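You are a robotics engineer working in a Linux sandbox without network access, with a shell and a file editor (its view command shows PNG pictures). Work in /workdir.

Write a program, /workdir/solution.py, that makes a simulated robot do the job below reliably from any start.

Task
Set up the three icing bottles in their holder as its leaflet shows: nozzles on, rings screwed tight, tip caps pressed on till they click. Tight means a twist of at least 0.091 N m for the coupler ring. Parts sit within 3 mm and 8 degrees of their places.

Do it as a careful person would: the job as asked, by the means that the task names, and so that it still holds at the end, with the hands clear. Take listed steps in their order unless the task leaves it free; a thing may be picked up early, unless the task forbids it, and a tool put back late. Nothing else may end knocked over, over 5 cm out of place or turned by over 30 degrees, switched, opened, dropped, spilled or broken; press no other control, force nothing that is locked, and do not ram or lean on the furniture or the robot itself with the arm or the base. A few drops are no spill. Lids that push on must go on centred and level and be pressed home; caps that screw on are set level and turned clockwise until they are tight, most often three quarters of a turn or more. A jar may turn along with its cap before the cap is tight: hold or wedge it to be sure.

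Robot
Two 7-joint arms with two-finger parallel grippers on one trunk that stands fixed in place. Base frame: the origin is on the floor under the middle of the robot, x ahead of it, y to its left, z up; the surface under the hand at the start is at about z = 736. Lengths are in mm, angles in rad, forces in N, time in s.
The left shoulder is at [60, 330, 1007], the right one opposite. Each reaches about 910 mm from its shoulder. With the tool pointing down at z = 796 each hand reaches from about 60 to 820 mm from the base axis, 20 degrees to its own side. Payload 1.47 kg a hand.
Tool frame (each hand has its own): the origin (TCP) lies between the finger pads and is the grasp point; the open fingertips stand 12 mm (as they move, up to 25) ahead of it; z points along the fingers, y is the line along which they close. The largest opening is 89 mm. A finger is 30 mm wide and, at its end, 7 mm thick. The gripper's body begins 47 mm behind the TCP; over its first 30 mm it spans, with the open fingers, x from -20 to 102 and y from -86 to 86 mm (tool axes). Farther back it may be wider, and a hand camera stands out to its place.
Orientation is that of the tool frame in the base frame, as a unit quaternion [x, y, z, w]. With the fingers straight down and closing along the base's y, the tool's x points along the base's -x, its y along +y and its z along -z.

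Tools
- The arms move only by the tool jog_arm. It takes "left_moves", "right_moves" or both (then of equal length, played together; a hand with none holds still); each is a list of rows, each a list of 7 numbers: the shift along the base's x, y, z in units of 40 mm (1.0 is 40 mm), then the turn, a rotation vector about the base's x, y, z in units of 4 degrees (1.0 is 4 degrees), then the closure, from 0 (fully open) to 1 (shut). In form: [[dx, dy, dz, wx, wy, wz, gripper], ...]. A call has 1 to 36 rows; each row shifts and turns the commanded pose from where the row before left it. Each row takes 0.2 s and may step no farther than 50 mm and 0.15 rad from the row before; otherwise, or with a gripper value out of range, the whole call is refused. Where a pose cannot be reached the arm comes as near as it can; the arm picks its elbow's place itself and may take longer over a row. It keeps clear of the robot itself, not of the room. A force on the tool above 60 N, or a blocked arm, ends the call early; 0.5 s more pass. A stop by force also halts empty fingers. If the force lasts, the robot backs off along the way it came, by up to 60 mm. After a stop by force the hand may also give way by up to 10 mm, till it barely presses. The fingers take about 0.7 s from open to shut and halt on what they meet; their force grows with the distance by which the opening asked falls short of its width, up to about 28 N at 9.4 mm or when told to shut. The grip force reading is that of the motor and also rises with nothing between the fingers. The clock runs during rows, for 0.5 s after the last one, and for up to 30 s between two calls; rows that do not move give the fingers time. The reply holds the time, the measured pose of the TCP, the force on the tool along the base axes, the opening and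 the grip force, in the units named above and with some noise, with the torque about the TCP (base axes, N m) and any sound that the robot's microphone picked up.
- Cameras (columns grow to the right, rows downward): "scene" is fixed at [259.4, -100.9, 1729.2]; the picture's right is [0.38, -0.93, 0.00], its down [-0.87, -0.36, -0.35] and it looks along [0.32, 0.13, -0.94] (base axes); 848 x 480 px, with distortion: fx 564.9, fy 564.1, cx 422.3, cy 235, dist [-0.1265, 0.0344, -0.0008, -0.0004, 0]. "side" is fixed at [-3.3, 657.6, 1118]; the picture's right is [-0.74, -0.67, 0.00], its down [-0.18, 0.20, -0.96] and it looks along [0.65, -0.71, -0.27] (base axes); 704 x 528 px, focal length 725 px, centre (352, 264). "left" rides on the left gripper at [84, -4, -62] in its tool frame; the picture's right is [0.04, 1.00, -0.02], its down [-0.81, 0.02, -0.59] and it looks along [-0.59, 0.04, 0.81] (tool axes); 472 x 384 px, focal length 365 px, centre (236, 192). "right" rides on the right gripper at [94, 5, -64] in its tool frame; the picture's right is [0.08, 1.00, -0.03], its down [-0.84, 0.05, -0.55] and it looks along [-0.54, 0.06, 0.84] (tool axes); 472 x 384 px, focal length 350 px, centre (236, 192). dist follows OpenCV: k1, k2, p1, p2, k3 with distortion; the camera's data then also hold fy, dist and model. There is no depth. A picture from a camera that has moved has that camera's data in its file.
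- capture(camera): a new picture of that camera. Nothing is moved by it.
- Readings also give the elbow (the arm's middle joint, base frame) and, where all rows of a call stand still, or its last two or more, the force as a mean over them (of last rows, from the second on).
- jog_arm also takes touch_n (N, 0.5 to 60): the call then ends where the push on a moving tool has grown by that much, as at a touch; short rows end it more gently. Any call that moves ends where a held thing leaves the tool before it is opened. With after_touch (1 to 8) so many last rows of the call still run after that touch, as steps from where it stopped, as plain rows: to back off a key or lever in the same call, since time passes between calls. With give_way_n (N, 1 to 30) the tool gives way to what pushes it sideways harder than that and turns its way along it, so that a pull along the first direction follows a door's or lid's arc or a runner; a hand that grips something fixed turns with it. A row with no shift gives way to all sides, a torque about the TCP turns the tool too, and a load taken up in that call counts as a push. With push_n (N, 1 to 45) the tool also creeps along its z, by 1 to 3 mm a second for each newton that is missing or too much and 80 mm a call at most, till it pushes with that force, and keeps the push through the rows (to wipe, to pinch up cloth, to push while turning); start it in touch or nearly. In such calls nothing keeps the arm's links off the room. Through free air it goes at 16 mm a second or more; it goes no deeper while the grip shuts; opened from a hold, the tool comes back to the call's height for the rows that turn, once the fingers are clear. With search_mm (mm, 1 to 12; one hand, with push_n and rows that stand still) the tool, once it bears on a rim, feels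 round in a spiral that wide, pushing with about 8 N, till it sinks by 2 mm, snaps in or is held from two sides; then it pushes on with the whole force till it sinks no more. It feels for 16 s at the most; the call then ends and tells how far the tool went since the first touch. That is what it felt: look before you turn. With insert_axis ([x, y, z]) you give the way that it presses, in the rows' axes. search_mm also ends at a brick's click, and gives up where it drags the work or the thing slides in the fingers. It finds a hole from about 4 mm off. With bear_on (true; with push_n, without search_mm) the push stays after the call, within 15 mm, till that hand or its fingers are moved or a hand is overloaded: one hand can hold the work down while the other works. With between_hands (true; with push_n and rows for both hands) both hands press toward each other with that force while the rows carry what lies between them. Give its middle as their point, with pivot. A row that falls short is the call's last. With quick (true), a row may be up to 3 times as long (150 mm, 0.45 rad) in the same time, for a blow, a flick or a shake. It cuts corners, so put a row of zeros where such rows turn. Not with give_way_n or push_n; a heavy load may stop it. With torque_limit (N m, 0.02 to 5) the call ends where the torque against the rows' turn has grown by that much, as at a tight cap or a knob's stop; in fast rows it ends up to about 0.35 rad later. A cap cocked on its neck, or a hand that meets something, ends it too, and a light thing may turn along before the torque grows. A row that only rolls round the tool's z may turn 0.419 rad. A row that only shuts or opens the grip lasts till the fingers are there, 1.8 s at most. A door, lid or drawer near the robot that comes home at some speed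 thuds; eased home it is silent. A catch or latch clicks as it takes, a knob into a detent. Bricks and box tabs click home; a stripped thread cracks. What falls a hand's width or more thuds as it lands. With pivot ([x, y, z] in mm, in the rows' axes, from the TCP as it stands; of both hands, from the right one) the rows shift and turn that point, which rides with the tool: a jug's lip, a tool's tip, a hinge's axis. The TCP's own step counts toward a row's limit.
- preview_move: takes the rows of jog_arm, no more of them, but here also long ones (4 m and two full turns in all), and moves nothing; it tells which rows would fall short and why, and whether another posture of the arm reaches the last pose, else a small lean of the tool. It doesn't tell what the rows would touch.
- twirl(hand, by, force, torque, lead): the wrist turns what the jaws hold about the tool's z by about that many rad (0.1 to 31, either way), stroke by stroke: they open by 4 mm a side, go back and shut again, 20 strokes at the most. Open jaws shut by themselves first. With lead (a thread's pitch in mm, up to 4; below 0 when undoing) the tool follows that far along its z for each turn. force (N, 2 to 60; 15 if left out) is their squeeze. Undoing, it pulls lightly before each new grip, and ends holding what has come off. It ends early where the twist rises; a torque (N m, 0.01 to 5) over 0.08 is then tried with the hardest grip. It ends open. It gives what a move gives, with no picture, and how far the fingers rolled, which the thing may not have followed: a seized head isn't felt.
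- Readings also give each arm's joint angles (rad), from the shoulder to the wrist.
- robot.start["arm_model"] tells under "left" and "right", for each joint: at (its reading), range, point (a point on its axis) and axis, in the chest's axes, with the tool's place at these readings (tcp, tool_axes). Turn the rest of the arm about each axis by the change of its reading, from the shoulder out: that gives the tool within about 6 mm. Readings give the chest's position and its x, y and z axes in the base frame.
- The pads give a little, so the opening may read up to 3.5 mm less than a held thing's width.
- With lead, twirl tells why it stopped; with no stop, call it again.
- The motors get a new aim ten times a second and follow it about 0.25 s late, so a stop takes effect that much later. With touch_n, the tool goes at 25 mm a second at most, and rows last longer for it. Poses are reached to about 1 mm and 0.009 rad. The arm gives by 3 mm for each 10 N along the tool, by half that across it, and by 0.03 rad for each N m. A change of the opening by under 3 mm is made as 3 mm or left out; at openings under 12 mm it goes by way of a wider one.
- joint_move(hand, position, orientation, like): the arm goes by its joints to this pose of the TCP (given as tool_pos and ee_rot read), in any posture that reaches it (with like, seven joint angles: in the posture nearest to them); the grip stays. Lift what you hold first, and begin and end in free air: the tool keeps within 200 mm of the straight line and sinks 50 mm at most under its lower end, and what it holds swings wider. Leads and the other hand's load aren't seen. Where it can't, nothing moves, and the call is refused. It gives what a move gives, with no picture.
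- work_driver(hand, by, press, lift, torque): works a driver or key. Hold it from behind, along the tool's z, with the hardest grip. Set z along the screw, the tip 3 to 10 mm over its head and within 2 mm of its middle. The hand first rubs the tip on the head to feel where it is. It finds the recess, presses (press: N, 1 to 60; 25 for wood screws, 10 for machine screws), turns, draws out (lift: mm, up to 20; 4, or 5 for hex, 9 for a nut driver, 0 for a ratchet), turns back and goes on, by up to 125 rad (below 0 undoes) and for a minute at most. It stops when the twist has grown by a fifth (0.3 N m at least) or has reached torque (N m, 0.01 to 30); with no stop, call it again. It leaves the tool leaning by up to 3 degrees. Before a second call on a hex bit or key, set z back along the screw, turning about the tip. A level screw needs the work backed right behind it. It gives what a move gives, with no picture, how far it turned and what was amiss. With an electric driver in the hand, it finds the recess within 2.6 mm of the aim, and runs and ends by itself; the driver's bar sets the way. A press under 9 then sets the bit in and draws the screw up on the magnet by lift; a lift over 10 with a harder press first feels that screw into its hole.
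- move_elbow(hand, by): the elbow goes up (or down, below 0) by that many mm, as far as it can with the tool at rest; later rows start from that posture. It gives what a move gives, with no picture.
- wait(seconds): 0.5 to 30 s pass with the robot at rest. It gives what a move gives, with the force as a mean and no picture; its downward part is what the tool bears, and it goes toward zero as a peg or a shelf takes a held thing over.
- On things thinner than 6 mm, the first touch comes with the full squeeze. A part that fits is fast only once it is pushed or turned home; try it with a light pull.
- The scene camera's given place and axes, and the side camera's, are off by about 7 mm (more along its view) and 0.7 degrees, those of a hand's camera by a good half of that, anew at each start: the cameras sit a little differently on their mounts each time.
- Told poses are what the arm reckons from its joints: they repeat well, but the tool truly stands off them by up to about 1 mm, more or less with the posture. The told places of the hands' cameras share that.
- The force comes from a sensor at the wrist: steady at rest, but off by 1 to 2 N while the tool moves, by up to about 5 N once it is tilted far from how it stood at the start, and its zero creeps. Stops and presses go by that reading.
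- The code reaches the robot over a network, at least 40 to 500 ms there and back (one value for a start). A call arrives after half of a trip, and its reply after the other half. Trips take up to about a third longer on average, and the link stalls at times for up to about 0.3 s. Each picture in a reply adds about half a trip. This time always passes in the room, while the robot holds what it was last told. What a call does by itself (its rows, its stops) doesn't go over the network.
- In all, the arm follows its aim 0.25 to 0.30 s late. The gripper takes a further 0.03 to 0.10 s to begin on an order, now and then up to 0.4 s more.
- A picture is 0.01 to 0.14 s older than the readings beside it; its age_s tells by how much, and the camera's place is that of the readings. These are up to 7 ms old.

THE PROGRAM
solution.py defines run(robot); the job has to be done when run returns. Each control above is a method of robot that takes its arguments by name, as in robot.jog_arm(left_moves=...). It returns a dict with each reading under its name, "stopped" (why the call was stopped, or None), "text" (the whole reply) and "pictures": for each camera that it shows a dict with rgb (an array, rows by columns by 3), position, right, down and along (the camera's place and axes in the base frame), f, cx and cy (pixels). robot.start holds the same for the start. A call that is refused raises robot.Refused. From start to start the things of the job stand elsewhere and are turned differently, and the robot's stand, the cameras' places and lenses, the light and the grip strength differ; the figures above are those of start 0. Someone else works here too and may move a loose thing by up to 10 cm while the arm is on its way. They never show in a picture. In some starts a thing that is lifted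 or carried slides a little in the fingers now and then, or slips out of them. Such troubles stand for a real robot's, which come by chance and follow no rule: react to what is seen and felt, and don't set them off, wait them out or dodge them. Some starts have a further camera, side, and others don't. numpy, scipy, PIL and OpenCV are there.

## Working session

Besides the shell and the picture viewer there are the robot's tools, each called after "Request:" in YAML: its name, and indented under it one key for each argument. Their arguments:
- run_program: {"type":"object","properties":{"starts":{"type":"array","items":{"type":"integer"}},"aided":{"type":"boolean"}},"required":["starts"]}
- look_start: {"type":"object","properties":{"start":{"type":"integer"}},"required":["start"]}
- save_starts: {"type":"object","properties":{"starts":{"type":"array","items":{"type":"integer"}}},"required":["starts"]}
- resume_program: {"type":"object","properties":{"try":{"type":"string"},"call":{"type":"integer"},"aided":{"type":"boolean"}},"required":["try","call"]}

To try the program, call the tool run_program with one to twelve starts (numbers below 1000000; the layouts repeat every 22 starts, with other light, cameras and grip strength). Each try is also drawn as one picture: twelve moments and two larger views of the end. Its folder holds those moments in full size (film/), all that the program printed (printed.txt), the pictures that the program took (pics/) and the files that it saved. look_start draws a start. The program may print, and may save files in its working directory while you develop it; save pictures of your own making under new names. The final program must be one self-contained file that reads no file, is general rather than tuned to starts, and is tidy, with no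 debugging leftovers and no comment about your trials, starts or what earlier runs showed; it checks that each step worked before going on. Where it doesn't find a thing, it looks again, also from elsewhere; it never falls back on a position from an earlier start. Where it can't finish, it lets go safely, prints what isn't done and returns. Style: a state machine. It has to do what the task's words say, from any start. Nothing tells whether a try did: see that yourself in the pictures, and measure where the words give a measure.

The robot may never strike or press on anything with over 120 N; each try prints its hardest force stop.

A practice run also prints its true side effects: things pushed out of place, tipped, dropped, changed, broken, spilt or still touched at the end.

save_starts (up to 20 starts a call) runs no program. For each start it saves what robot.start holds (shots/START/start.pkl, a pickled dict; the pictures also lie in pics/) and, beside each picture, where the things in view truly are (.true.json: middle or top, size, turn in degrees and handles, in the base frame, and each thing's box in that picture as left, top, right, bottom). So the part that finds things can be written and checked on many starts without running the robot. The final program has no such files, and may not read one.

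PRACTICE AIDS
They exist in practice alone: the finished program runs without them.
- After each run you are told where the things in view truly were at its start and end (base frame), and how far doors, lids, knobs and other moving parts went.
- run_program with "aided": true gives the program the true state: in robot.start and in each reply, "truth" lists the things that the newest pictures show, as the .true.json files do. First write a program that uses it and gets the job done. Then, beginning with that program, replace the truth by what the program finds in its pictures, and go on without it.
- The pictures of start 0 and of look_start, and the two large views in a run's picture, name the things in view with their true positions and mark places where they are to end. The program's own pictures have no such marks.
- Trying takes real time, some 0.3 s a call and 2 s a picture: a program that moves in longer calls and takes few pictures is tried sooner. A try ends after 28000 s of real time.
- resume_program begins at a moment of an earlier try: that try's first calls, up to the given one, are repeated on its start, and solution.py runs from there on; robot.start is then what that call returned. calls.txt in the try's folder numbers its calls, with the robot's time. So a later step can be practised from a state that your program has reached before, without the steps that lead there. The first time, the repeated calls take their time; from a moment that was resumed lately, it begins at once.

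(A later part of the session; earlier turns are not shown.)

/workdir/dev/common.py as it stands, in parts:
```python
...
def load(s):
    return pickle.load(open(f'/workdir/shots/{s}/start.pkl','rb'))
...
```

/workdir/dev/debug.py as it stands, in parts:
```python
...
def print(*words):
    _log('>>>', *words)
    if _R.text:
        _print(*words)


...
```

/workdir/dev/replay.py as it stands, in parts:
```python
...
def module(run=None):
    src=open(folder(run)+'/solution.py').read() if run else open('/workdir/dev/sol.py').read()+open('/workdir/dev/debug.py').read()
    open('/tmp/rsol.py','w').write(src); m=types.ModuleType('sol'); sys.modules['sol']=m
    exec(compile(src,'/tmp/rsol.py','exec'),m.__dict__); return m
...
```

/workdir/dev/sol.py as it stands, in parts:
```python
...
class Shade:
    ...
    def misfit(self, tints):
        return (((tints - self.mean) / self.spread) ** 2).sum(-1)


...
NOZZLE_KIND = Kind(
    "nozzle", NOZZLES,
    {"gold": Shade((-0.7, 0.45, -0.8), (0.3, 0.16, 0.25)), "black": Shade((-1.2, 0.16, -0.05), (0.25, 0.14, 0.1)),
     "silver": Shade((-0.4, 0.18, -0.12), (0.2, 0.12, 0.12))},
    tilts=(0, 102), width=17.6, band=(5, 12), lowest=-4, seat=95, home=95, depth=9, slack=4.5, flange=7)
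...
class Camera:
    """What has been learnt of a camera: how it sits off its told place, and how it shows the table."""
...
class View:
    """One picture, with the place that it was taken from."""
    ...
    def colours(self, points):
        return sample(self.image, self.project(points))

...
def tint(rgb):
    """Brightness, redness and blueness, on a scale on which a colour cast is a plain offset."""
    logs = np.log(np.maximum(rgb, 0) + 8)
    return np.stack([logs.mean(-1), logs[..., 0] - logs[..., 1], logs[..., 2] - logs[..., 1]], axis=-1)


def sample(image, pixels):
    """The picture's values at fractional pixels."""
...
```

```bash
cd /workdir; sed -n 1,400p dev/src/70_job.py
```

```text
# ---------------------------------------------------------------------------------------------
# The job
# ---------------------------------------------------------------------------------------------

STACK = (BOTTLE_KIND, NOZZLE_KIND, RING_KIND, CAP_KIND)
SNUG, TIGHT, FIRM = 0.08, 0.12, 0.18  # twists in N m: at which to slow down, which is enough, and at which to stop
PITCH = 3.2
PRESSES = (12, 20, 28, 36, 45, 45)
HELD_PRESSES = PRESSES[:3]  # under a harder push the fingers would slide down the cap
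ON_FOOT = freedom((4, 4, 1.5), (0, 0, 4))
SLIDING = freedom((4, 4, 0), (0, 0, 4))


class Stage(IntEnum):
    BOTTLE = 0
    NOZZLE = 1
    RING = 2
    SCREW = 3
    CAP = 4
    CLICK = 5
    DONE = 6


@dataclass(eq=False)
class Socket:
    """One place in the holder: what belongs there, and how far it has got."""
    number: int
    colours: dict
    stack: list = field(default_factory=list)
    stage: Stage = Stage.BOTTLE
    turned: float = 0.0
    inspected: bool = False
    setbacks: Counter = field(default_factory=Counter)

    def __str__(self):
        lack = ("is not in the holder", "has no nozzle", "has no ring", "has a loose ring", "has no cap",
                "has a cap that has not clicked", "is complete")
        return f"the {self.colours[BOTTLE_KIND]} bottle {lack[self.stage]}"

    @property
    def flattest(self):
        """How far a hand may lean here. Nearly level hands see little, so they are the last resort."""
        return 55 if self.setbacks[self.stage] < 5 else LEVEL

    def pop(self):
        self.stage = (Stage.BOTTLE, Stage.NOZZLE, Stage.RING, Stage.CAP)[len(self.stack) - 1]
        return self.stack.pop()


class Job:
    """The state machine. Each state is a method that returns the next state, or None at the end."""

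    def __init__(self, robot):
        self.robot = robot
        self.hands = [Hand(robot, side) for side in ("left", "right")]
        self.hand = self.hands[0]      # the hand at work; the other one is at its rest
        self.scene = Camera()
        self.lookout = None            # the hand that takes the overviews, if the scene camera is of no use
        self.world = self.planner = self.dots = None
        self.sockets, self.socket = [], None
        self.plan, self.holding, self.stuck = None, False, None
        self.clues = []                # the places at which parts were lost
        self.gaps = set()              # the gaps between the bottles in which a lost part may lie
        self.holder_lost = self.searched_again = False
        self.setbacks = 0

    def run(self):
        state = self.overview
        while state:
            try:
                state = state()
            except TROUBLES as setback:
                print(f"{state.__name__}: {setback}")
                self.setbacks += 1
                if self.socket:
                    self.socket.setbacks[self.socket.stage] += 1
                hopeful = self.setbacks < (40 if self.sockets else 5) and len(self.hand.knocks) < 3
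                state = self.recover if self.world and hopeful else self.finish

    # ----- states: getting to know the table

    def overview(self):
        """Finds the holder and the leaflet with the scene camera, or else with the camera of a hand."""
        for hand in self.hands:
            hand.grip(WIDEST)
        for self.lookout in (None, *self.hands):
            for hand in self.hands:
                hand.swing_to(hand.rest)
            chart = TableMap(self.wide_view(), USUAL_TABLE)
            (holder_score, holder), (paper_score, paper) = chart.find_holder(), chart.find_leaflet()
            if holder_score > 0.4 and paper_score > 0.25:
                self.world = World(holder, replace(paper, solid=LEAFLET))
                self.world.take_in(chart)
                self.planner = Planner(self.hands, self.world)
                return self.calibrate
        raise Setback("the holder or the leaflet was not found")

    def calibrate(self):
        """Each hand learns how its camera sits from its own fingers and from three views of the holder."""
        world, holders = self.world, []
        for hand in self.hands[::-1]:
            target = apply(world.holder.frame, [0, 0, DOTS[0, 2]])
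            views = [self.view_of(target, self.slant(hand, target, outward, sideways), [hand], spin, (length, 330))
                     for outward, sideways, spin, length in ((5, -25, -45, 280), (25, 0, 0, 230), (5, 25, 45, 280))]
            guess = holders[0] if holders else track(world.holder, views, ON_FOOT, reach=30)[1]
            holder = fit_camera(guess, views)
            if min(support(holder, [view]) for view in views) < 0.45 or not near(holder.pose, guess.pose, 25, 3):
                hand.camera.mount = np.eye(4)
                raise Setback("the holder is not where the overview showed it")
            bare = world.chart.points[world.chart.depth(world.chart.bare) > 30]
            colours = np.vstack([view.colours(bare[view.shows(bare, view.screens)]) for view in views])
            hand.camera.table = np.median(tint(colours), axis=0)
            holders.append(holder)
        halfway = moved(holder.pose, difference(holder.pose, holders[0].pose) / 2, holder.foot)
        world.holder = Thing(HOLDER, halfway, (holder.size + holders[0].size) / 2)
        self.dots = dot_colours(holder, views)
        if not self.lookout:
            fit(world.holder, [world.chart.view], freedom(mount=(8, 0.7)), (14, 12, 9, 6, 4, 3, 2))
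        chart = TableMap(world.chart.view, world.table)
        world.leaflet.pose = (chart.find_leaflet()[1] or world.leaflet).pose
        world.take_in(chart)
        return self.read

    def read(self):
        """Reads from the leaflet which bottle, nozzle and cap belong to each of the holder's dots."""
        world = self.world
        sheet = world.leaflet.pose @ SHEET
        for sideways, downward in ((0, 0.3), (0.5, 0.6), (-0.5, 0.6)):
            direction = unit(sheet[:3, :3] @ [sideways, 0, -1] - downward * UP)
            view = self.view_of(apply(sheet, [-22, 105, 0]), direction, self.hands, 150, (270, 320, 380))
            legend = read_leaflet(world.leaflet, view)
            if legend:
                legend[RING_KIND] = ("white",) * 3
                columns = [legend[HOLDER].index(dot) for dot in self.dots]
                self.sockets = [Socket(number, {kind: legend[kind][column] for kind in STACK})
                                for number, column in enumerate(columns)]
                plainest_first = (BOTTLE_KIND, CAP_KIND, RING_KIND, NOZZLE_KIND)
                world.parts = [Part(kind.solids[colour], None, world.holder.size, kind, colour)
                               for kind in plainest_first for colour in sorted(legend[kind])]
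                return self.search
        raise Setback("the leaflet could not be read")

    def search(self):
        """Finds the parts whose place is unknown: where they were lost, where an overview hints, and then all over."""
        world = self.world
        all_over = lattice([400, -550], [800, 550], 220)
        for places, thorough in ((self.clues, False), (self.hinted_places(), False), (self.clues, True),
                                 (self.hinted_places(), True), (all_over, False)):
            for place in places:
                centre = np.append(place[:2], world.table)
                with suppress(NoView):
                    views = self.stereo(centre + 15 * UP, 60 * thorough)
                    world.fit_boards(views)
                    for part in self.missing():
                        likely = world.likely_places(part, views, centre, 220, anywhere=places is all_over)
                        world.search(part, views, likely, thorough)
                if not self.missing():
                    break
            if not self.missing():
                break
        for part in self.missing():
            print(f"search: the {part} was not found")
            part.searches = 0
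        self.clues = []
        world.note_clutter()
        return self.choose

    def study(self):
        """Looks closely, from three sides, at a part that may not stand upright."""
        part = self.doubtful()[0]
        hand = min(self.hands, key=lambda hand: distance(part.middle, hand.chain.shoulder))
        outward, views = bearing(part.middle - hand.chain.shoulder), []
        for spin in np.sort(wrap(bearing(-part.axis) - outward + np.array([0, 120, 240]))):
            direction = apply(turn(z=outward + spin) @ turn(y=40), -UP)
            ranges = np.array([170, 210, 260]) + 1.5 * part.solid.radius
            with suppress(NoView):
                views.append(self.view_of(part.middle, direction, [hand], spin, ranges, height=50))
        views = [view for view in views if view.shows(part.corners, self.world.blockers([part])).mean() > 0.5]
        place = np.append(part.middle[:2], self.world.ground(part.middle[None]))
        if len(views) > 1 and not any(self.world.search(part, views, [place], thorough) for thorough in (False, True)):
            part.phantoms += (part.middle,)
            self.forget(part)
            raise Setback(f"the {part} is not where it seemed to be")
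        part.doubtful = False
        return self.choose

    def relocate(self):
        """Finds the holder again after it has been moved."""
        world = self.world
        self.park()
        chart = TableMap(self.wide_view(), world.table)
        world.move_holder(chart.find_holder(world.holder)[1] or world.holder, self.stacked())
        views = self.stereo(world.holder.middle)
        score, holder = track(world.holder, views, SLIDING, world.blockers([world.holder]), reach=25)
        if score < 0.4:
            raise Setback("the holder was not found again")
        world.move_holder(holder, self.stacked())
        world.take_in(chart)
        self.holder_lost = False
        return self.choose

    # ----- states: bringing a part to its place

    def choose(self):
        """Takes the leaflet's steps in their order, and within a step the part that is best done now."""
        self.socket = None
        if self.holder_lost or self.gaps:
            return self.relocate if self.holder_lost else self.comb
        if self.missing() or self.doubtful():
            return self.search if self.missing() else self.study
        due = [socket for socket in self.sockets if socket.stage < Stage.DONE and socket.setbacks[socket.stage] < 12]
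        for socket in due:
            if socket.stage in (Stage.SCREW, Stage.CLICK):
                self.socket = socket
                return self.screw if socket.stage == Stage.SCREW else self.click
        pairs = [(socket, part) for socket in due for part in self.world.located(but=self.stacked())
                 if part.kind is STACK[len(socket.stack)] and part.colour == socket.colours[part.kind]]
        if not pairs:
            return self.inspect
        pairs = [(socket, part) for socket, part in pairs if socket.stage == min(other.stage for other, _ in pairs)]
        plans = self.plans_for([(socket, part) for socket, part in pairs if part.attempts < 3])
        if not plans:
            self.socket, self.stuck = pairs[0]
            return self.nudge
        self.socket, self.plan = max(plans, key=lambda pair: pair[1].urgency)
        return self.take

    def nudge(self):
        """Pushes a part that can't be gripped as it lies a little way over the table."""
        part = self.stuck
        part.attempts = 0
        try:
            if not self.world.gaps_at(part.middle):
                self.push(*self.planner.shove(part))
        finally:
            self.forget(part)
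        self.socket.setbacks[self.socket.stage] += 1
        return self.choose

    def comb(self):
        """Sweeps out a gap between two bottles, where a part can hardly be seen or gripped."""
        gap = self.gaps.pop()
        sockets = self.sockets[gap:gap + 2]
        views = self.stereo(np.mean([apply(self.footing(socket), 60 * UP) for socket in sockets], axis=0))
        for socket in sockets:
            self.find_base(socket, views)
        hand, path = self.planner.comb(*(self.footing(socket)[:3, 3] for socket in sockets))
        self.clues.insert(0, 2 * path[-1][:3, 3] - path[-3][:3, 3])
        self.push(hand, path)
        return self.choose

    def take(self):
        """Looks at the part twice on the way down, grips it and lifts it."""
        plan, part = self.plan, self.plan.part
        part.attempts += 1
        hand = self.use(plan.hand)
        hand.grip(plan.opening)
        Space(hand, self.world, plan.opening).travel(approach(part, part.pose @ inv(plan.hold))[0])
        ways = freedom((4, 4, 2), (8, 8, 0)) if 6 < part.tilt < 45 else ON_FOOT
        for number in (1, 2):
            score, found = track(part, [hand.look()], ways, self.world.blockers([part]), reach=8 if number == 1 else 2)
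            if score < 0.3 * part.clarity or distance(found.middle, part.middle) > 6:
                self.forget(part)
                raise Setback(f"the {part} is not where it was")
            part.pose = found.pose
            goal = approach(part, part.pose @ inv(plan.hold))[number]
            if hand.feel(goal, 5, goal[:3, 2]):
                if number == 1 or distance(hand.tool[:3, 3], goal[:3, 3]) > 3:
                    self.forget(part)
                    raise Setback(f"the fingers met something on their way to the {part}")
                hand.rise(2.5)
        hand.grip(0)
        if not self.grips(part):
            self.forget(part)
            raise Setback(f"the fingers closed to {hand.opening:.0f} mm, which is not the width of the {part}")
        self.holding = True
        plan.hold, plan.view = shift(*(inv(hand.tool) @ goal)[:3, 3] * [1, 0, 1]) @ plan.hold, hand.look()
        if hand.rise(45) or not self.grips(part):
            raise Setback(f"the {part} did not come up")
        part.attempts = 0
        return self.put_on if plan.stopover is None else self.put_aside

    def put_aside(self):
        """Puts the held part on the table, to be taken again with another grip."""
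        plan, hand = self.plan, self.hand
        with suppress(Setback):
            self.find_load(hand.look())
        stopover = self.planner.set_aside([plan], [STANDING, LYING, INVERTED])
        if stopover is None:
            raise Setback(f"there is no place to put the {plan.part} down")
        tool = stopover.stopover @ inv(plan.hold)
        self.carry(shift(z=40) @ tool)
        hand.feel(shift(z=-50) @ tool, 4)
        self.let_go()
        plan.part.pose = stopover.stopover
        self.forget(plan.part)
        self.socket.setbacks[self.socket.stage] += 1
        hand.move(hand.tool @ shift(z=-40))
        hand.rise(70)
        return self.check if plan.setbacks and self.socket.stage == Stage.RING else self.choose

    def put_on(self):
        """Lines the held part up over its place by sight, and lowers it by touch. A cap is pressed on at once."""
        plan, hand, socket, part = self.plan, self.hand, self.socket, self.plan.part
        spin = self.hover()
        for number in range(3):
            view = hand.look()
            slid = self.find_load(view)
            self.find_base(socket, [view])
            if slid:
                spin = self.hover()
            _, above, seat = delivery(plan.load, self.goal(socket) @ spin)
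            if number == 2 or near(hand.tool, above, 4, 3):
                break
            hand.move(above)
        hand.heard = ""
        self.lower(seat)
        if part.kind is CAP_KIND:
            self.press(HELD_PRESSES)
        high, above, _ = delivery(plan.load, hand.tool @ plan.hold)
        self.let_go()
        self.note_seated()
        hand.move(above)
        hand.move(high)
        return self.check

    def check(self):
        """Makes sure that the socket's top part sits in its place. Looks again from elsewhere before it doubts that."""
        socket, part = self.socket, self.socket.stack[-1]
        length, angle = (8, 16) if socket.stage == Stage.SCREW else (4, 7)  # a loose ring may hang on the nozzle
        for again in (False, True):
            views = self.stereo(part.middle) if again else [self.hand.look()]
            if again:
                self.find_base(socket, views)
            score, found = track(part, views, freedom((3, 3, 1 + 3 * again), (4, 4, 3)), self.world.blockers([part]), 4)
            if score > 0.33 and distance(found.middle, part.middle) < length and found.tilt < angle:
                return self.choose
        socket.pop()
        if score > 0.5:
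            part.pose = found.pose
        else:
            self.forget(part)
        raise Setback(f"the {part} does not sit in its place")

    # ----- states: making a part fast

    def screw(self):
        """Turns the ring in quick strokes until it is snug, and then slowly until it is tight."""
        socket, ring = self.socket, self.socket.stack[-1]
        hand, first, sweep = self.planner.strokes(ring, socket.stack)
        if hand is None:
            raise Setback("no hand can turn the ring")
        first = shift(*-ring.foot) @ first
        opening = RING_KIND.width * self.world.scale + PLAY
        self.use(hand).grip(opening)
        Space(hand, self.world, opening).travel(shift(*ring.foot) @ first @ OFF_RING)
        self.find_base(socket, [hand.look()])
        if hand.feel(shift(*ring.foot) @ first, 5, first[:3, 2]):
            raise Setback("the fingers met something on their way to the ring")
        home = socket.stack[0].foot[2] + RING_KIND.home * self.world.scale
        snug = False
        for _ in range(40):
            angle, pace, limit = (min(sweep, 40), 2, FIRM) if snug else (min(sweep, 280), 8, SNUG)
            stopped, twist = self.stroke(angle, pace, limit)
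            ring.pose = shift(z=home + max(5.6 - PITCH * socket.turned / 360, 0) - ring.foot[2]) @ ring.pose
            if snug and (stopped or twist > TIGHT):
                if socket.turned > 200 or socket.setbacks[Stage.SCREW] > 2:
                    break
                self.stroke(-min(self.rolled(first), 120), 6, 2 * FIRM)
                raise Setback("the ring jammed before it was down")
            if socket.turned > 1500 + 300 * socket.setbacks[Stage.SCREW]:
                raise Setback("the ring turns on without getting tight")
            hand.grip(opening)
            snug, back = stopped, self.rolled(first)
            if not snug or sweep - back < 40:
                change = difference(hand.tool, shift(*ring.foot) @ turn(z=-back) @ first) + [0, 0, 0, 0, 0, back]
                count = int(abs(back) / 8) + 1
                hand.jog([change / count] * count)
        else:
            raise Setback("the ring turns too stiffly")
        hand.grip(opening)
        ring.pose = shift(z=home - ring.foot[2]) @ ring.pose
        socket.stage = Stage.CAP
        hand.move(shift(z=5) @ hand.tool @ OFF_RING)
        return self.check

    def click(self):
        """Presses the cap home with the shut fingertips."""
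        socket, cap = self.socket, self.socket.stack[-1]
        hand, (above, tool) = self.planner.poke(cap)
        tool = shift(*-cap.foot) @ tool
        self.use(hand).grip(0)
        Space(hand, self.world, 0).travel(above)
        self.find_base(socket, [hand.look()])
        hand.heard = ""
        if hand.feel(shift(*cap.foot) @ shift(z=-9) @ tool, 4):
            self.press(PRESSES)
        if not self.clicked():
            socket.setbacks[Stage.CLICK] += 2
            raise Setback(f"the {cap} did not click")
```

```bash
cd /workdir; ls runs/030_start73/pics | grep png | head -60 | tr '\n' ' '; cat runs/030_start73/pics/$(ls runs/030_start73/pics | grep json | sed -n 8p)
```

```text
000_left.png 000_right.png 000_scene.png 000_side.png 004_scene.png 009_right.png 014_right.png 019_right.png 025_left.png 030_left.png 035_left.png 041_left.png 046_scene.png 049_right.png 053_right.png 063_left.png 067_left.png 071_left.png 074_left.png 078_left.png 081_left.png 085_left.png 088_left.png 092_left.png 095_left.png 099_left.png 1004_right.png 1007_right.png 1011_scene.png 1014_right.png 1017_right.png 1020_right.png 1023_right.png 102_left.png 1030_left.png 1033_left.png 1038_right.png 1041_right.png 1044_right.png 1046_right.png 1049_right.png 1053_right.png 1057_right.png 1062_right.png 1066_right.png 1070_scene.png 1073_right.png 1076_right.png 1079_right.png 1082_right.png 1089_left.png 108_right.png 1092_left.png 1095_left.png 1098_left.png 1103_right.png 1106_right.png 1109_right.png 1112_right.png 1115_right.png {"position": [694.4, -23.5, 1023.2], "right": [0.9259, -0.2493, -0.2837], "down": [-0.3371, -0.8842, -0.3235], "along": [-0.1703, 0.3952, -0.9027], "f": 340.3, "cx": 236.0, "cy": 192.0, "age_s": 0.05}
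```

```bash
cd /workdir/dev; cat > /tmp/m.py <<'E'
import sys,cv2,numpy as np,glob
d=sys.argv[1]; ims=[]
for n in sys.argv[2:]:
    f=glob.glob(f'/workdir/runs/{d}/pics/{int(n):03d}_*.png')[0]; im=cv2.imread(f); im=cv2.resize(im,None,fx=1.6,fy=1.6,interpolation=cv2.INTER_CUBIC)[:614,:755]; cv2.putText(im,n,(4,16),0,.5,(0,255,255),1); ims.append(im)
while len(ims)%2: ims.append(ims[0]*0)
cv2.imwrite('/workdir/view/a.png',np.vstack([np.hstack(ims[i:i+2]) for i in range(0,len(ims),2)]))
E
ls ../runs/030_start73/pics | grep png | sort -n | sed -n 14,75p | tr '\n' ' '; python3 /tmp/m.py 030_start73 49 53; cat debug.py; cat build.py
```

```text
049_right.png 053_right.png 063_left.png 067_left.png 071_left.png 074_left.png 078_left.png 081_left.png 085_left.png 088_left.png 092_left.png 095_left.png 099_left.png 102_left.png 108_right.png 112_right.png 115_right.png 119_right.png 123_scene.png 126_left.png 130_left.png 134_left.png 138_left.png 143_left.png 148_left.png 151_left.png 154_left.png 159_left.png 162_left.png 167_left.png 170_left.png 173_left.png 176_left.png 182_left.png 184_left.png 189_left.png 193_left.png 195_left.png 198_left.png 204_left.png 206_left.png 211_left.png 218_right.png 220_right.png 223_right.png 229_right.png 231_right.png 236_right.png 240_right.png 242_right.png 245_right.png 250_right.png 252_right.png 258_right.png 265_left.png 268_left.png 275_left.png 278_left.png 281_scene.png 285_right.png 288_right.png 294_left.png 

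# ======================= development only =======================
import pickle as _pickle, time as _time, traceback as _traceback, functools as _functools
np.set_printoptions(precision=1, suppress=True, linewidth=200)
_NAME = {'star': 'gold', 'writing': 'silver', 'leaf': 'black', 'coupler': 'white'}


class _Recorder:
    def __init__(self, robot, save=True):
        self.robot, self.Refused, self.start = robot, robot.Refused, robot.start
        self.file = open('replies.pkl', 'wb') if save else None
        self.text = open('log.txt', 'w') if save else None
        self.count, self.now, self.truth, self.last = 0, 0.0, [], robot.start
        self.note('start', {}, robot.start)

    def note(self, name, arguments, reply):
        if isinstance(reply, dict):
            self.now = reply.get('time_s', self.now)
            if 'time_s' in reply:
                self.last = reply
            if reply.get('pictures') and 'truth' in reply:
                self.truth = reply['truth']
            if self.file:
                reply = dict(reply)
                reply['pictures'] = {c: dict(p, rgb=cv2.imencode('.png', p['rgb'], [cv2.IMWRITE_PNG_COMPRESSION, 1])[1]) for c, p in reply.get('pictures', {}).items()}
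        if self.file:
            _pickle.dump((name, arguments, reply), self.file)
            self.file.flush()

    def __getattr__(self, name):
        def call(**arguments):
            try:
                reply = getattr(self.robot, name)(**arguments)
            except self.Refused as refusal:
                self.note(name, arguments, str(refusal))
                raise
            self.count += 1
            self.note(name, arguments, reply)
            extra = [l for l in reply['text'].splitlines() if name != 'capture' and not l.startswith(('time_s', 'left', 'right', 'chest'))]
            extra = [l[:150] for l in extra if 'as much as was asked' not in l and 'stops so far' not in l and 'by the amount asked' not in l]
            if extra:
                _log('  !', name, *extra)
            return reply
        return call


_R, CALLS = None, []


def _log(*words):
    _print(f'[{_R.now:.0f} #{_R.count}]', *words, flush=True, file=_R.text)


_print = print


def print(*words):
    _log('>>>', *words)
    if _R.text:
        _print(*words)


def _error(thing):
    if thing is None or not _R.truth:
        return ''
    if isinstance(thing, Part):
        c = [t for t in _R.truth if t['name'].endswith(thing.kind.name) and _NAME.get(t['name'].split()[0], t['name'].split()[0]) == thing.colour]
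    elif thing.solid is not HOLDER:
        thing = replace(thing, solid=BOTTLE)
        c = [t for t in _R.truth if t['name'].endswith('icing bottle')]
    else:
        c = [t for t in _R.truth if t['name'] == 'bottle holder']
    if not c:
        return 'no truth'
    t = min(c, key=lambda t: distance(t['centre'], thing.middle))
    return f"err {thing.middle - t['centre']} tilt {angle_between(thing.axis, UP):.0f}/{t['tilt']}"


def _trim():
    for call in CALLS[-40:-6]:
        for x in call[2]:
            for v in x if isinstance(x, list) else [x]:
                if isinstance(v, View) and call[0] < _R.count - 4:
                    for key in ('edges', 'slopes', 'contrast', 'background', 'roundness'):
                        v.__dict__.pop(key, None)


def _hook():
    g = globals()

    def state(name):
        old = getattr(Job, name)

        @_functools.wraps(old)
        def new(self):
            t = _time.process_time()
            g['_JOB'] = self
            if name not in ('choose',):
                p = self.plan
                _log(name.upper(), *([p.part, p.hand.side, f'lean {p.lean} cost {p.cost:.0f} socket {self.socket.number}', 'stopover' * (p.stopover is not None)] if name == 'take' else []))
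            try:
                return old(self)
            finally:
                if _time.process_time() - t > 6:
                    _log(f'  {name} cpu {_time.process_time() - t:.0f}')
                if name == 'calibrate':
                    _log('  holder', _error(self.world.holder), self.world.scale.round(3))
        setattr(Job, name, new)
    for name in STATES:
        state(name)

    def wrapped(owner, name, say):
        old = getattr(owner, name) if owner else g[name]

        @_functools.wraps(old)
        def new(*a, **k):
            r = old(*a, **k)
            words = say(r, *a, **k)
            _trim()
            CALLS.append((_R.count, name, [replace(x) if isinstance(x, Thing) else list(x) if isinstance(x, list) else x for x in a], k, r, _R.truth)) if not _R.text else None
            if words:
                _log('  ' + words)
            return r
        setattr(owner, name, new) if owner else g.__setitem__(name, new)
    wrapped(None, 'track', lambda r, thing, *a, **k: r[1] is not None and f"track {thing if isinstance(thing, Part) else 'base'} {r[0]:.2f} by {difference(thing.pose, r[1].pose)} {_error(r[1])}")
    wrapped(None, 'find_load', lambda r, load, before, view: f"load {r[0]:.2f} by {difference(load.pose, r[1].pose)} {_error(r[1].at(view.tool @ r[1].pose))} open {view.opening}")
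    wrapped(World, 'search', lambda r, w, part, views, *a: r and f"found {part} {support(part, views, w.blockers([part])):.2f} {_error(part)} {'doubtful' * bool(part.doubtful)}")
    wrapped(Hand, 'bear_down', lambda r, h, f, a: f"press {f:.0f} {a} {h.tool[:3, 3]} F {h.reading[h.side + '_contact_force']}")
    wrapped(Job, 'stereo', lambda r, j, t, *a: f'stereo {t}')
    wrapped(Hand, 'feel', lambda r, h, goal, force, *a, **k: r and f"touch {force} left {difference(h.tool, goal)[:3]} F {np.array(h.reading[h.side + '_contact_force'])}")
    wrapped(Hand, 'jog', lambda r, h, steps, *a, **k: 'torque_limit' in k and f"turn {np.sum(steps, 0)[5]:.0f} lim {k['torque_limit']} stop {bool(r)} z {h.tool[2, 3]} M {h.reading[h.side + '_moment']} F {h.reading[h.side + '_contact_force']} open {h.opening}")


STATES = [n for n in 'overview calibrate read search choose take put_aside put_on check screw click recover finish inspect relocate study nudge comb'.split() if hasattr(Job, n)]
_hook()


def run(robot, save=True):
    global _R
    _R = _Recorder(robot, save)
    try:
        Job(_R).run()
    except Exception:
        if not save:
            raise
        print(_traceback.format_exc())
    _log('END cpu', round(_time.process_time()))
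import glob,sys
src=''.join(open(f).read() for f in sorted(glob.glob('/workdir/dev/src/*.py'))).rstrip()+'\n'
open('/workdir/dev/sol.py','w').write(src)
if len(sys.argv)>1:
    open('/workdir/solution.py','w').write(src+''.join(open(f'/workdir/dev/{x}.py').read() for x in sys.argv[1:] if x!='final'))
```

View /workdir/view/a.png

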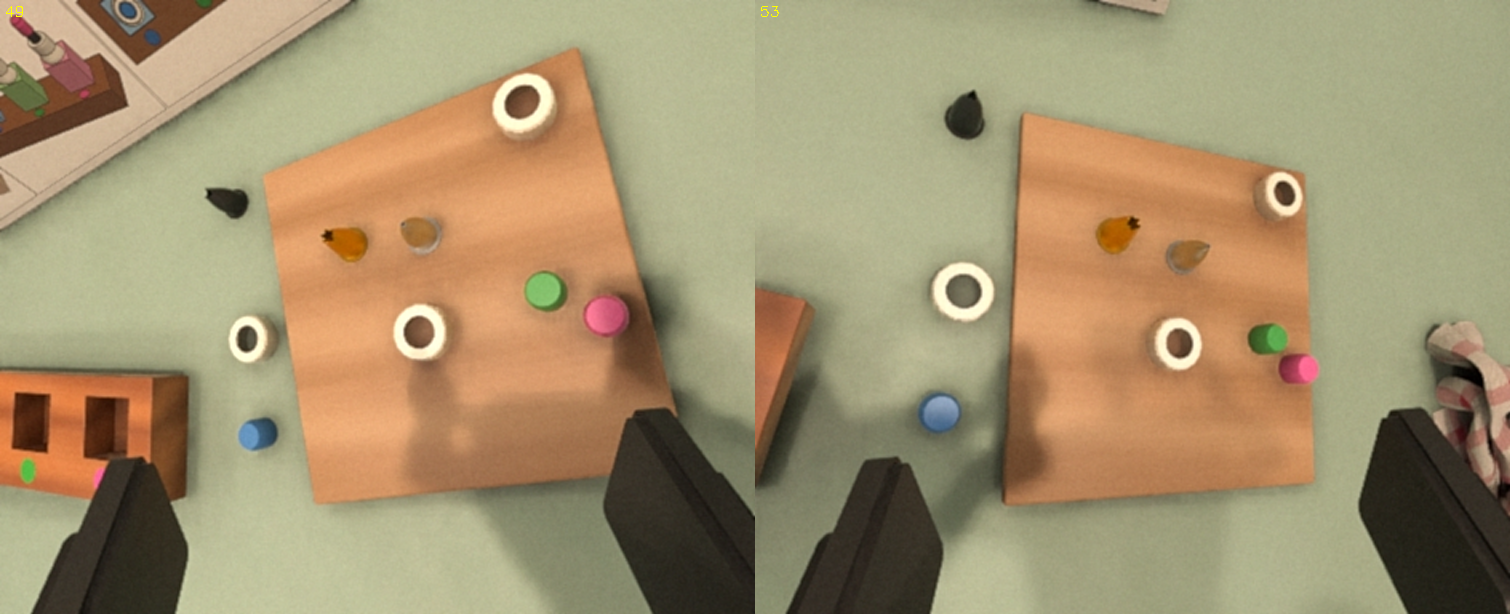

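```bash
cd /workdir; sed -n 400,760p dev/src/70_job.py
```

```text
            raise Setback(f"the {cap} did not click")
        socket.stage = Stage.DONE
        hand.move(above)
        return self.check

    # ----- states: when something has gone wrong, and the end

    def recover(self):
        """Gets the hand clear after a setback, and decides how to go on with what it holds."""
        hand, plan = self.hand, self.plan
        hand.mishaps.append(hand.aim)
        if not self.holding:
            if hand.closure == 1:
                hand.grip(hand.opening + PLAY)
                hand.jog(hand.steps([hand.tool @ shift(z=-30)], 20))
            hand.rise(np.clip(self.world.table + 190 - hand.tool[2, 3], 0, 70))
            return self.choose if self.sockets else self.overview
        plan.setbacks += 1
        plan.part.pose = hand.tool @ plan.hold
        hand.rise(np.clip(self.world.table + 150 - plan.part.foot[2], 0, 50))
        if hand.opening < 4:
            self.let_go()
            if distance(plan.part.foot[:2], self.goal(self.socket)[:2, 3]) < 10:
                self.note_seated()
                return self.check
            self.forget(plan.part)
            return self.choose
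        if plan.setbacks > 6:
            return self.finish
        if self.grips(plan.part) and plan.stopover is None and plan.setbacks < 2 and not self.holder_lost:
            return self.put_on
        if not self.grips(plan.part) and plan.setbacks == 1:
            plan.hold = inv(hand.tool) @ shift(z=-0.8 * plan.part.solid.middle[2]) @ hand.tool @ plan.hold
        return self.put_aside

    def inspect(self):
        """Looks once more for the parts that were given up, and over the finished bottles."""
        lost = [part for part in self.world.parts if part.pose is None]
        if lost and not self.searched_again:
            self.searched_again, self.gaps = True, set(GAPS)
            for part in lost:
                part.searches = 5
            return self.choose
        for socket in self.sockets:
            if socket.stage == Stage.DONE and not socket.inspected:
                self.socket, socket.inspected = socket, True
                target = socket.stack[-1].middle
                self.view_of(target, self.slant(self.hand, target, 10, 35), self.hands, 70, (230, 280, 340))
                return self.check
        return self.finish

    def finish(self):
        """Sets down what is still held, takes the hand away and tells how far the job has got."""
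        try:
            if self.holding:
                self.hand.feel(shift(z=self.world.table - self.hand.tool[2, 3]) @ self.hand.tool, 4)
                self.let_go()
                self.hand.rise(90)
            if self.world:
                self.park()
        except TROUBLES as setback:
            print(f"finish: {setback}")
        undone = [str(socket) for socket in self.sockets if socket.stage != Stage.DONE]
        if undone or not self.sockets:
            print("Not done: " + ("; ".join(undone) or "no bottle has been set up") + ".")
        else:
            print("Done: the three bottles stand in the holder with their nozzles, tight rings and clicked caps.")

    # ----- what is known

    def stacked(self):
        return [part for socket in self.sockets for part in socket.stack]

    def missing(self):
        return [part for part in self.world.parts if part.pose is None and part.searches > 0]

    def doubtful(self):
        return [part for part in self.world.located() if part.doubtful]

    def forget(self, part):
        self.clues.append(part.middle)
        self.gaps |= self.world.gaps_at(part.middle)
        part.pose, part.searches = None, part.searches - 1

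    def below(self, socket):
        return socket.stack or [self.world.holder]

    def footing(self, socket):
        """The pose in which the socket's bottle stands, or is to stand."""
        if socket.stack:
            return socket.stack[0].pose
        return self.world.holder.pose @ shift(*SOCKETS[socket.number] * self.world.scale)

    def goal(self, socket):
        """The pose in which the socket's next part is to be set down."""
        return self.footing(socket) @ shift(z=STACK[len(socket.stack)].seat * self.world.scale)

    def plans_for(self, pairs):
        """The sockets with plans for their parts. A part that reaches none in one grip is to be put down first."""
        plans = [(socket, self.planner.direct(part, self.goal(socket), self.below(socket), socket.flattest))
                 for socket, part in pairs]
        served = [plan.part for _, plan in plans if plan]
        plans += [(socket, self.planner.indirect(part)) for socket, part in pairs if part not in served]
        return [(socket, plan) for socket, plan in plans if plan]

    def note_seated(self):
        socket, part = self.socket, self.plan.part
        part.pose = self.goal(socket)
        socket.stack.append(part)
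        socket.stage = Stage.DONE if part.kind is CAP_KIND and self.clicked() else Stage(socket.stage + 1)
        socket.turned, socket.inspected = 0, False

    # ----- looking

    def wide_view(self):
        """A view of the whole table. Both hands are at their rest before and after it."""
        if self.lookout:
            self.lookout.swing_to(shift(430, 0, self.lookout.chain.shoulder[2] + 320) @ pointing(0, 48))
            view = self.lookout.look()
            self.lookout.swing_to(self.lookout.rest)
            return view
        view = View(self.scene, self.robot.capture(camera="scene")["pictures"]["scene"])
        view.screens += [hand.body().swollen(10) for hand in self.hands]
        return view

    @staticmethod
    def slant(hand, target, outward, sideways, around=0):
        return apply(turn(z=bearing(target - hand.chain.shoulder) + around) @ turn(x=sideways) @ turn(y=-outward), -UP)

    def view_of(self, target, direction, hands, spin, ranges, height=140):
        options = [(*self.planner.viewpoint(hand, target, direction, spin, ranges, height), hand) for hand in hands]
        _, pose, hand = min(options, key=lambda option: option[0] + 10 * (option[2] is not self.hand))
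        if pose is None:
            raise NoView("there is no pose to look from")
        Space(self.use(hand), self.world, hand.opening).travel(pose)
        hand.grip(WIDEST)
        return hand.look()

    def stereo(self, target, around=0):
        hand = min(self.hands, key=lambda hand: distance(target, hand.chain.shoulder) - 80 * (hand is self.hand))
        return [self.view_of(target, self.slant(hand, target, 8, sideways, around), [hand], 0, (310, 360, 420))
                for sideways in (24, -24)]

    def hinted_places(self):
        """Places around which a new overview shows something like the missing parts."""
        world = self.world
        self.park()
        view = self.wide_view()
        world.take_in(TableMap(view, world.table))
        visited = []
        for _ in range(10):
            hints = []
            for part in self.missing():
                places = world.likely_places(part, [view], world.holder.foot, 650)
                hints += [place for place in places if all(distance(place, centre) > 110 for centre in visited)][:1]
            if not hints:
                return
            group = max(([other for other in hints if distance(other, hint) < 150] for hint in hints), key=len)
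            visited.append((np.min(group, axis=0) + np.max(group, axis=0)) / 2)
            yield visited[-1]

    def find_load(self, view):
        """Notes how the held part sits in the fingers now. Tells whether it has slid."""
        plan = self.plan
        score, load = find_load(plan.load, plan.view, view)
        if not self.grips(plan.part) or score < 0.2:
            raise Setback(f"the {plan.part} no longer sits in the fingers as it did")
        slid, plan.hold, plan.view = not near(plan.hold, load.pose, 5, 4), load.pose, view
        view.screens.append(load.at(view.tool @ load.pose).swollen(1))
        return slid

    def find_base(self, socket, views):
        """Notes exactly where the socket, or the bottle in it, stands now."""
        base = joined(self.below(socket))
        others = self.world.blockers(self.below(socket) + [self.plan.part] * self.holding)
        if all(view.outermost(base, view.lines(base, view.screens + others)[0]).sum() < 25 for view in views):
            return
        score, found = track(base, views, ON_FOOT, others)
        if score < 0.33:
            self.holder_lost = True
            raise Setback("the holder is not where it was")
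        found.pose[2, 3] = base.foot[2]
        if socket.stack:
            for part in socket.stack:
                part.pose = found.pose @ inv(base.pose) @ part.pose
        else:
            self.world.move_holder(found, self.stacked())

    # ----- moving

    def use(self, hand):
        if hand is not self.hand:
            self.park()
            self.hand = hand
        return hand

    def park(self):
        if not near(self.hand.tool, self.hand.rest, 10, 10):
            Space(self.hand, self.world, self.hand.opening).travel(self.hand.rest)

    def carry(self, goal):
        Space(self.hand, self.world, self.hand.opening, self.plan.load, [self.plan.part]).travel(goal)

    def push(self, hand, path):
        """Leads the shut fingers gently along the path, and back."""
        above, beside, *_, end = path
        self.use(hand).grip(0)
        Space(hand, self.world, 0).travel(above)
        if hand.feel(beside, 4, beside[:3, 2]):
            raise Setback("the fingers met something on their way down")
        blocked = hand.feel(end, 4)
        hand.move(beside)
        hand.move(above)
        if blocked:
            raise Setback("the fingers met something that did not give way")

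    def hover(self):
        """Carries the held part to where its place can be seen. Gives how the part will be turned there."""
        plan, place = self.plan, self.goal(self.socket)
        goal = self.planner.place(plan, spins(plan.part, place), self.below(self.socket))[1]
        if goal is None or not plan.leaves_foot_free:
            raise Setback(f"the {plan.part} can't reach its place in this grip")
        self.carry(delivery(plan.load, goal)[0])
        return inv(place) @ goal

    def lower(self, seat):
        """Lowers the held part into its seat. Where it comes to stand on a rim, it tries a little to each side."""
        hand, part = self.hand, self.plan.part
        for number in range(9):
            offset = apply(turn(z=137.5 * number), [(1.5 + 0.7 * part.kind.square) * number ** 0.35, 0, -12])
            touched = hand.feel(shift(*offset) @ seat, 4)
            short = hand.tool[2, 3] - seat[2, 3]
            if not touched or not self.grips(part):
                break
            if part.kind is RING_KIND and 2.8 < short < part.kind.slack:
                self.wiggle(short - 1)
            if short < part.kind.slack:
                return
            hand.rise(4)
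        raise Setback(f"the {part} did not go into its seat ({short:+.0f} mm)")

    def wiggle(self, depth):
        """Lowers the held ring by so much while twisting it to and fro, so that it slides past the nozzle's flange."""
        hand, axis = self.hand, (self.hand.tool @ self.plan.hold)[:3, 3]
        goals = [moved(hand.tool, np.array([0, 0, -depth * k / 10, 0, 0, 10 * np.sin(k * np.pi / 2)]), axis)
                 for k in range(1, 11)]
        hand.jog(hand.steps(goals, 4) + [STILL], touch_n=5)

    def grips(self, part):
        """Whether the fingers are shut on something as wide as the part."""
        by_flange = part.kind.flange and abs(self.plan.lean) > LEVEL
        wider = self.hand.opening - part.kind.width * self.world.scale
        return self.hand.closure == 1 and -4.5 < wider < (7 if by_flange else 2.5)

    def let_go(self):
        self.holding = False
        self.hand.grip(self.plan.opening)

    def rolled(self, start):
        """By how many degrees the hand stands turned clockwise from the start."""
        return (20 - difference(start, self.hand.tool)[5]) % 360 - 20

    def stroke(self, angle, pace, limit):
        """Grips the ring and turns it clockwise. Tells whether the twist reached the limit, and by how much it grew."""
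        hand = self.hand
        hand.grip(0)
        if not self.grips(self.socket.stack[-1]):
            raise Setback("the ring is not between the fingers")
        start, twist, count = hand.tool, hand.twist, int(abs(angle) / pace) + 1
        stop = hand.jog([np.array([0, 0, -PITCH / 360, 0, 0, -1]) * angle / count] * count, torque_limit=limit)
        self.socket.turned += self.rolled(start) if angle > 0 else angle
        if stop and "torque" not in stop:
            raise Setback(stop)
        return bool(stop), hand.twist - twist

    def clicked(self):
        return "snap" in self.hand.heard or "click" in self.hand.heard

    def press(self, forces):
        """Pushes straight down, harder and harder, until a click is heard. Then it eases off."""
        hand = self.hand
        start, light = hand.tool, max(hand.push + 2, 1)
        aim = give = np.zeros(3)  # how far aside the hand aims, against the way that the arm gives for each newton
        for force in forces:
            stopped, aim = hand.bear_down(force, -give * force - aim), -give * force
            drift = difference(start, hand.tool)[:3] * [1, 1, 0]
            if stopped:
                aim = drift
            else:
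                give = (drift - aim) / force
            if self.clicked() or not near(start, hand.tool, 9, 5):
                break
        if not stopped:
            hand.bear_down(light, -aim)


def run(robot):
    Job(robot).run()
```

```bash
cd /workdir/dev; cat > t50.py <<'E'
import sys,json,cv2,numpy as np,glob
from replay import module
m=module(); np.set_printoptions(precision=2,suppress=True)
d='/workdir/runs/030_start73/pics/'
for n in (49,53):
    f=glob.glob(d+f'{n:03d}_*.png')[0]; p=json.load(open(f[:-4]+'.json')); p['rgb']=cv2.imread(f)[...,::-1]
    v=m.View(m.Camera(),p)
    tab=np.median(m.tint(v.colours(np.array([[600,-200,738.],[860,-100,738],[700,-360,738],[620,-120,738]]))),axis=0)
    print(n,'table',tab)
    for name,px in ({49:dict(gold=(348,243),silver=(421,233),black=(232,202),wood=(400,180)),53:dict(gold=(1115-755,236),silver=(1188-755,254),black=(965-755,118),wood=(1150-755,200))}[n]).items():
        c=m.sample(v.image,np.array([px])/1.6)[0]; t=m.tint(c)-tab
        print('  ',name,c,t,{k:round(float(s.misfit(t)),1) for k,s in m.NOZZLE_KIND.shades.items()})
E
python3 t50.py; cat common.py; cat scores.py; ls ../runs | wc -l; ls ../runs/*/replies.pkl | wc -l; df -h /workdir | tail -1
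```

```text
49 table [ 5.2  -0.   -0.21]
   gold [182.04  95.85   1.06] [-1.16  0.61 -2.23] {'gold': 36.0, 'black': 484.6, 'silver': 335.9}
   silver [162.84 110.42  51.16] [-0.53  0.37 -0.48] {'gold': 2.2, 'black': 28.1, 'silver': 12.0}
   black [37.94 36.67 26.96] [-1.47  0.03 -0.03] {'gold': 22.9, 'black': 2.0, 'silver': 30.7}
   wood [210.57 144.75  94.48] [-0.18  0.36 -0.19] {'gold': 9.3, 'black': 20.6, 'silver': 3.8}
53 table [ 5.07 -0.02 -0.24]
   gold [173.24  90.37   1.31] [-1.06  0.63 -2.12] {'gold': 30.6, 'black': 440.2, 'silver': 302.8}
   silver [148.98 100.05  49.69] [-0.47  0.39 -0.39] {'gold': 3.4, 'black': 22.7, 'silver': 8.3}
   black [39.92 39.99 30.57] [-1.27  0.01  0.02] {'gold': 21.8, 'black': 1.6, 'silver': 22.3}
   wood [192.22 130.49  82.99] [-0.16  0.38 -0.18] {'gold': 9.5, 'black': 21.7, 'silver': 4.6}
import pickle, json, glob, numpy as np, cv2
def load(s):
    return pickle.load(open(f'/workdir/shots/{s}/start.pkl','rb'))
def truth(s):
    out=[]
    for f in sorted(glob.glob(f'/workdir/shots/{s}/pics/*.true.json')):
        for t in json.load(open(f))['things']:
            if not any(o['name']==t['name'] and o['centre']==t['centre'] for o in out): out.append(t)
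    return out
def save(name,rgb):
    cv2.imwrite('/workdir/view/'+name,np.ascontiguousarray(rgb[...,::-1]) if rgb.ndim==3 else rgb)
def tile(ims,n):
    h=max(i.shape[0] for i in ims); w=max(i.shape[1] for i in ims)
    rows=(len(ims)+n-1)//n
    o=np.zeros((rows*h,n*w,3),np.uint8)
    for k,i in enumerate(ims):
        if i.ndim==2: i=np.dstack([i]*3)
        o[k//n*h:k//n*h+i.shape[0],k%n*w:k%n*w+i.shape[1]]=i
    return o
np.set_printoptions(precision=2, suppress=True, linewidth=200)
STARTS=(2,4,6,8,9,10,11,15,18,19,21,26)
def shots(s):
    import sol
    from scipy.spatial.transform import Rotation
    S=pickle.load(open(f'/workdir/runs/008_start{s}/shots.pkl' if isinstance(s,int) else f'/workdir/runs/{s}/shots.pkl','rb'))
    cams={c:sol.Camera() for c in('scene','left','right','side')}; V=[]; T=[]
    for c,r,l in S:
        for t in r.get('truth',[]):
            if not any(o['name']==t['name'] and np.abs(np.subtract(o['centre'],t['centre'])).max()<4 for o in T): T.append(t)
        if c=='start': V.append(None); continue
        if c in('scene','side'): V.append(sol.View(cams[c],r['pictures'][c])); continue
        tool=sol.shift(*l[c+'_tool_pos']); tool[:3,:3]=Rotation.from_quat(l[c+'_ee_rot']).as_matrix()
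        V.append(sol.View(cams[c],r['pictures'][c],tool,l[c+'_opening']))
    return V,T
def draw(v,things,k=2,crop=None,label=None):
    im=cv2.resize(np.clip(v.image,0,255).astype(np.uint8),None,fx=k,fy=k,interpolation=cv2.INTER_CUBIC)
    for t in things:
        P,_,_=v.lines(t,[] if t.solid is __import__('sol').FINGER else v.screens)
        for q in v.project(P): cv2.circle(im,tuple(np.round((q+.5)*k-.5).astype(int)),0 if k<3 else 1,(255,255,0),-1)
    if crop is not None:
        c,r=crop; q=np.round(v.project(np.array(c,float))*k).astype(int); r=int(r*k); im=cv2.getRectSubPix(im,(2*r,2*r),(float(q[0])-.5,float(q[1])-.5))
    if label: cv2.putText(im,label,(2,12),0,.45,(255,255,255),1)
    return im
import glob,re,sys,numpy as np,collections
ok=collections.defaultdict(list); bad=collections.defaultdict(list)
for f in sorted(g for a in sys.argv[1:] for g in glob.glob(f'/workdir/runs/{a}/log.txt')):
    st=''
    for l in open(f):
        m=re.match(r'\[\d+ #(\d+)\] ([A-Z_]+)',l)
        if m: st=m[2]; continue
        m=re.search(r'(track|found) ([a-z ]+?) (\d\.\d+) .*err \[([^\]]*)\]',l)
        if m:
            e=np.linalg.norm(np.array(m[4].split(),float)); n=m[2] if 'silver' in m[2] else m[2].split()[-1]
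            (ok if e<5 else bad)[st,n].append(float(m[3]) if e<5 else (float(m[3]),int(e)))
for k in sorted(ok): print(*k,len(ok[k]),sorted(ok[k])[:5],'BAD',sorted(bad[k])[::-1][:7])
143
112
/dev/vda        252G   12G   71G  14% /
```

```bash
cd /workdir; ls shots | sort -n | tr '\n' ' '; echo; ls runs | tr '\n' ' '; cat dev/state.py; cat dev/ed.py; grep -h "found" runs/027_start52/log.txt | head -20
```

```text
0 1 2 3 4 5 6 7 8 9 10 11 12 13 14 15 16 17 18 19 20 21 22 23 24 25 26 27 28 29 30 31 32 33 34 35 36 37 38 39 
003_start0 004_start0 005_start0 006_start0 007_start0 008_start10 008_start11 008_start15 008_start18 008_start19 008_start2 008_start21 008_start26 008_start4 008_start6 008_start8 008_start9 009_start0 010_start1 010_start11 010_start18 010_start2 010_start21 010_start26 010_start3 010_start8 011_start0 011_start11 011_start2 011_start8 012_start8 013_start11 013_start2 013_start26 013_start8 014_start2 015_start11 015_start18 016_start11 016_start18 016_start21 016_start5 017_start12 017_start13 017_start14 017_start16 017_start17 017_start20 017_start33 017_start7 018_start12 019_start12 019_start20 019_start24 019_start27 019_start30 019_start32 019_start33 019_start37 020_start22 020_start23 020_start25 020_start28 020_start29 020_start31 020_start35 020_start36 021_start22 021_start23 021_start28 021_start29 021_start31 021_start34 021_start35 021_start38 022_start40 022_start41 022_start42 022_start43 022_start44 022_start45 022_start46 022_start47 022_start48 022_start49 022_start50 022_start51 023_start1 023_start16 023_start27 023_start9 024_start1 024_start12 024_start13 024_start6 025_start1 025_start12 025_start13 025_start6 026_start12 026_start13 026_start14 026_start7 027_start52 027_start53 027_start54 027_start55 027_start56 027_start57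 027_start58 027_start59 027_start60 027_start61 027_start62 027_start63 028_start0 028_start13 028_start16 028_start20 028_start27 028_start36 028_start41 028_start5 029_start0 029_start13 029_start16 029_start20 029_start27 029_start36 029_start41 029_start5 030_start64 030_start65 030_start66 030_start67 030_start68 030_start69 030_start70 030_start71 030_start72 030_start73 030_start74 030_start75 """state(run, n): the job's world and hands at a call, as objects of the current source (cached)."""
from replay import *; from common import *
import sol,os
def state(run,n):
    f=f'/workdir/dev/cache/state_{run}_{n}.pkl'
    if not os.path.exists(f):
        m=replay(run,n,own=True,quiet=True); sys.modules['sol']=sol; J=m._JOB; W=J.world; ix=lambda p:W.parts.index(p)
        v=W.chart.view
        d=dict(holder=(W.holder.pose,W.holder.size),leaflet=W.leaflet.pose,boards=[(b.pose,b.size) for b in W.boards],clutter=W.clutter,og=W.open_ground,
          chart={k:x for k,x in W.chart.__dict__.items() if k!='view'},view={k:x for k,x in v.__dict__.items() if k in('tool','opening','focal','centre','told','image')},cam=(v.camera.mount,v.camera.table),
          parts=[(p.kind.name,p.colour,p.pose,p.size) for p in W.parts],sockets=[(s.number,[ix(p) for p in s.stack],int(s.stage),{k.name:c for k,c in s.colours.items()}) for s in J.sockets],
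          socket=J.socket and J.socket.number,hands=[(h.reading,h.closure,h.mishaps,h.camera.mount,h.camera.table) for h in J.hands],hand=J.hands.index(J.hand),
          plan=J.plan and (J.hands.index(J.plan.hand),ix(J.plan.part),J.plan.lean,J.plan.hold,J.plan.stopover))
        pickle.dump(d,open(f,'wb'))
    d=pickle.load(open(f,'rb')); r=Robot.__new__(Robot); r.start=unpack(pickle.load(open(folder(run)+'/replies.pkl','rb'))[2]); J=sol.Job(r)
    W=J.world=sol.World(sol.Thing(sol.HOLDER,*d['holder']),sol.Thing(sol.LEAFLET,d['leaflet'])); K={k.name:k for k in sol.STACK}
    W.boards=[sol.Thing(sol.BOARD,*b) for b in d['boards']]; W.clutter,W.open_ground=d['clutter'],d['og']
    W.chart=sol.TableMap.__new__(sol.TableMap); W.chart.__dict__.update(d['chart']); v=W.chart.view=sol.View.__new__(sol.View); v.__dict__.update(d['view']); v.camera=sol.Camera(*d['cam']); v.screens=[]
    W.parts=[sol.Part(K[k].solids[c],p,s,K[k],c) for k,c,p,s in d['parts']]
    J.sockets=[sol.Socket(k,{K[a]:b for a,b in col.items()},[W.parts[i] for i in st],sol.Stage(sg)) for k,st,sg,col in d['sockets']]
    J.socket=None if d['socket'] is None else J.sockets[d['socket']]
    for h,(h.reading,h.closure,h.mishaps,h.camera.mount,h.camera.table) in zip(J.hands,d['hands']): pass
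    J.hand=J.hands[d['hand']]; J.planner=sol.Planner(J.hands,W)
    if d['plan']: h,p,*rest=d['plan']; J.plan=sol.Plan(0,J.hands[h],W.parts[p],*rest)
    return J
def viewer(J,run):
    R=[r for r in records(run) if not isinstance(r[2],str)]
    def view(n):
        c=R[n][1]['camera']
        if c=='scene': return sol.View(J.world.chart.view.camera,unpack(R[n][2])['pictures'][c])
        h=J.hands[c=='right']; k=n
        while 'time_s' not in R[k][2] or c+'_tool_pos' not in R[k][2]: k-=1
        h.reading=R[k][2]; v=sol.View(h.camera,unpack(R[n][2])['pictures'][c],h.tool,h.opening); v.truth=R[n][2].get('truth'); return v
    view.shots=[(n,r[1]['camera']) for n,r in enumerate(R) if r[0]=='capture']
    return view
import glob
def sub(prefix,*pairs):
    p=glob.glob(f'/workdir/dev/src/{prefix}*.py')[0] if prefix[0].isdigit() else prefix
    s=open(p).read()
    for a,b in zip(pairs[::2],pairs[1::2]):
        assert s.count(a)==1,(s.count(a),a)
        s=s.replace(a,b)
    open(p,'w').write(s)
[78 #43]   found blue bottle 0.85  
[78 #43]   found green bottle 0.87  
[78 #43]   found pink bottle 0.84  
[108 #51]   found blue cap 0.84  
[108 #51]   found green cap 0.88  
[108 #51]   found white ring 0.81  
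[108 #51]   found white ring 0.86  
[108 #51]   found black nozzle 0.83  
[108 #51]   found gold nozzle 0.84  
[108 #51]   found silver nozzle 0.88  
[127 #57]   found pink cap 0.90  
[127 #57]   found white ring 0.78  doubtful
[146 #68]   found white ring 0.85  doubtful
```

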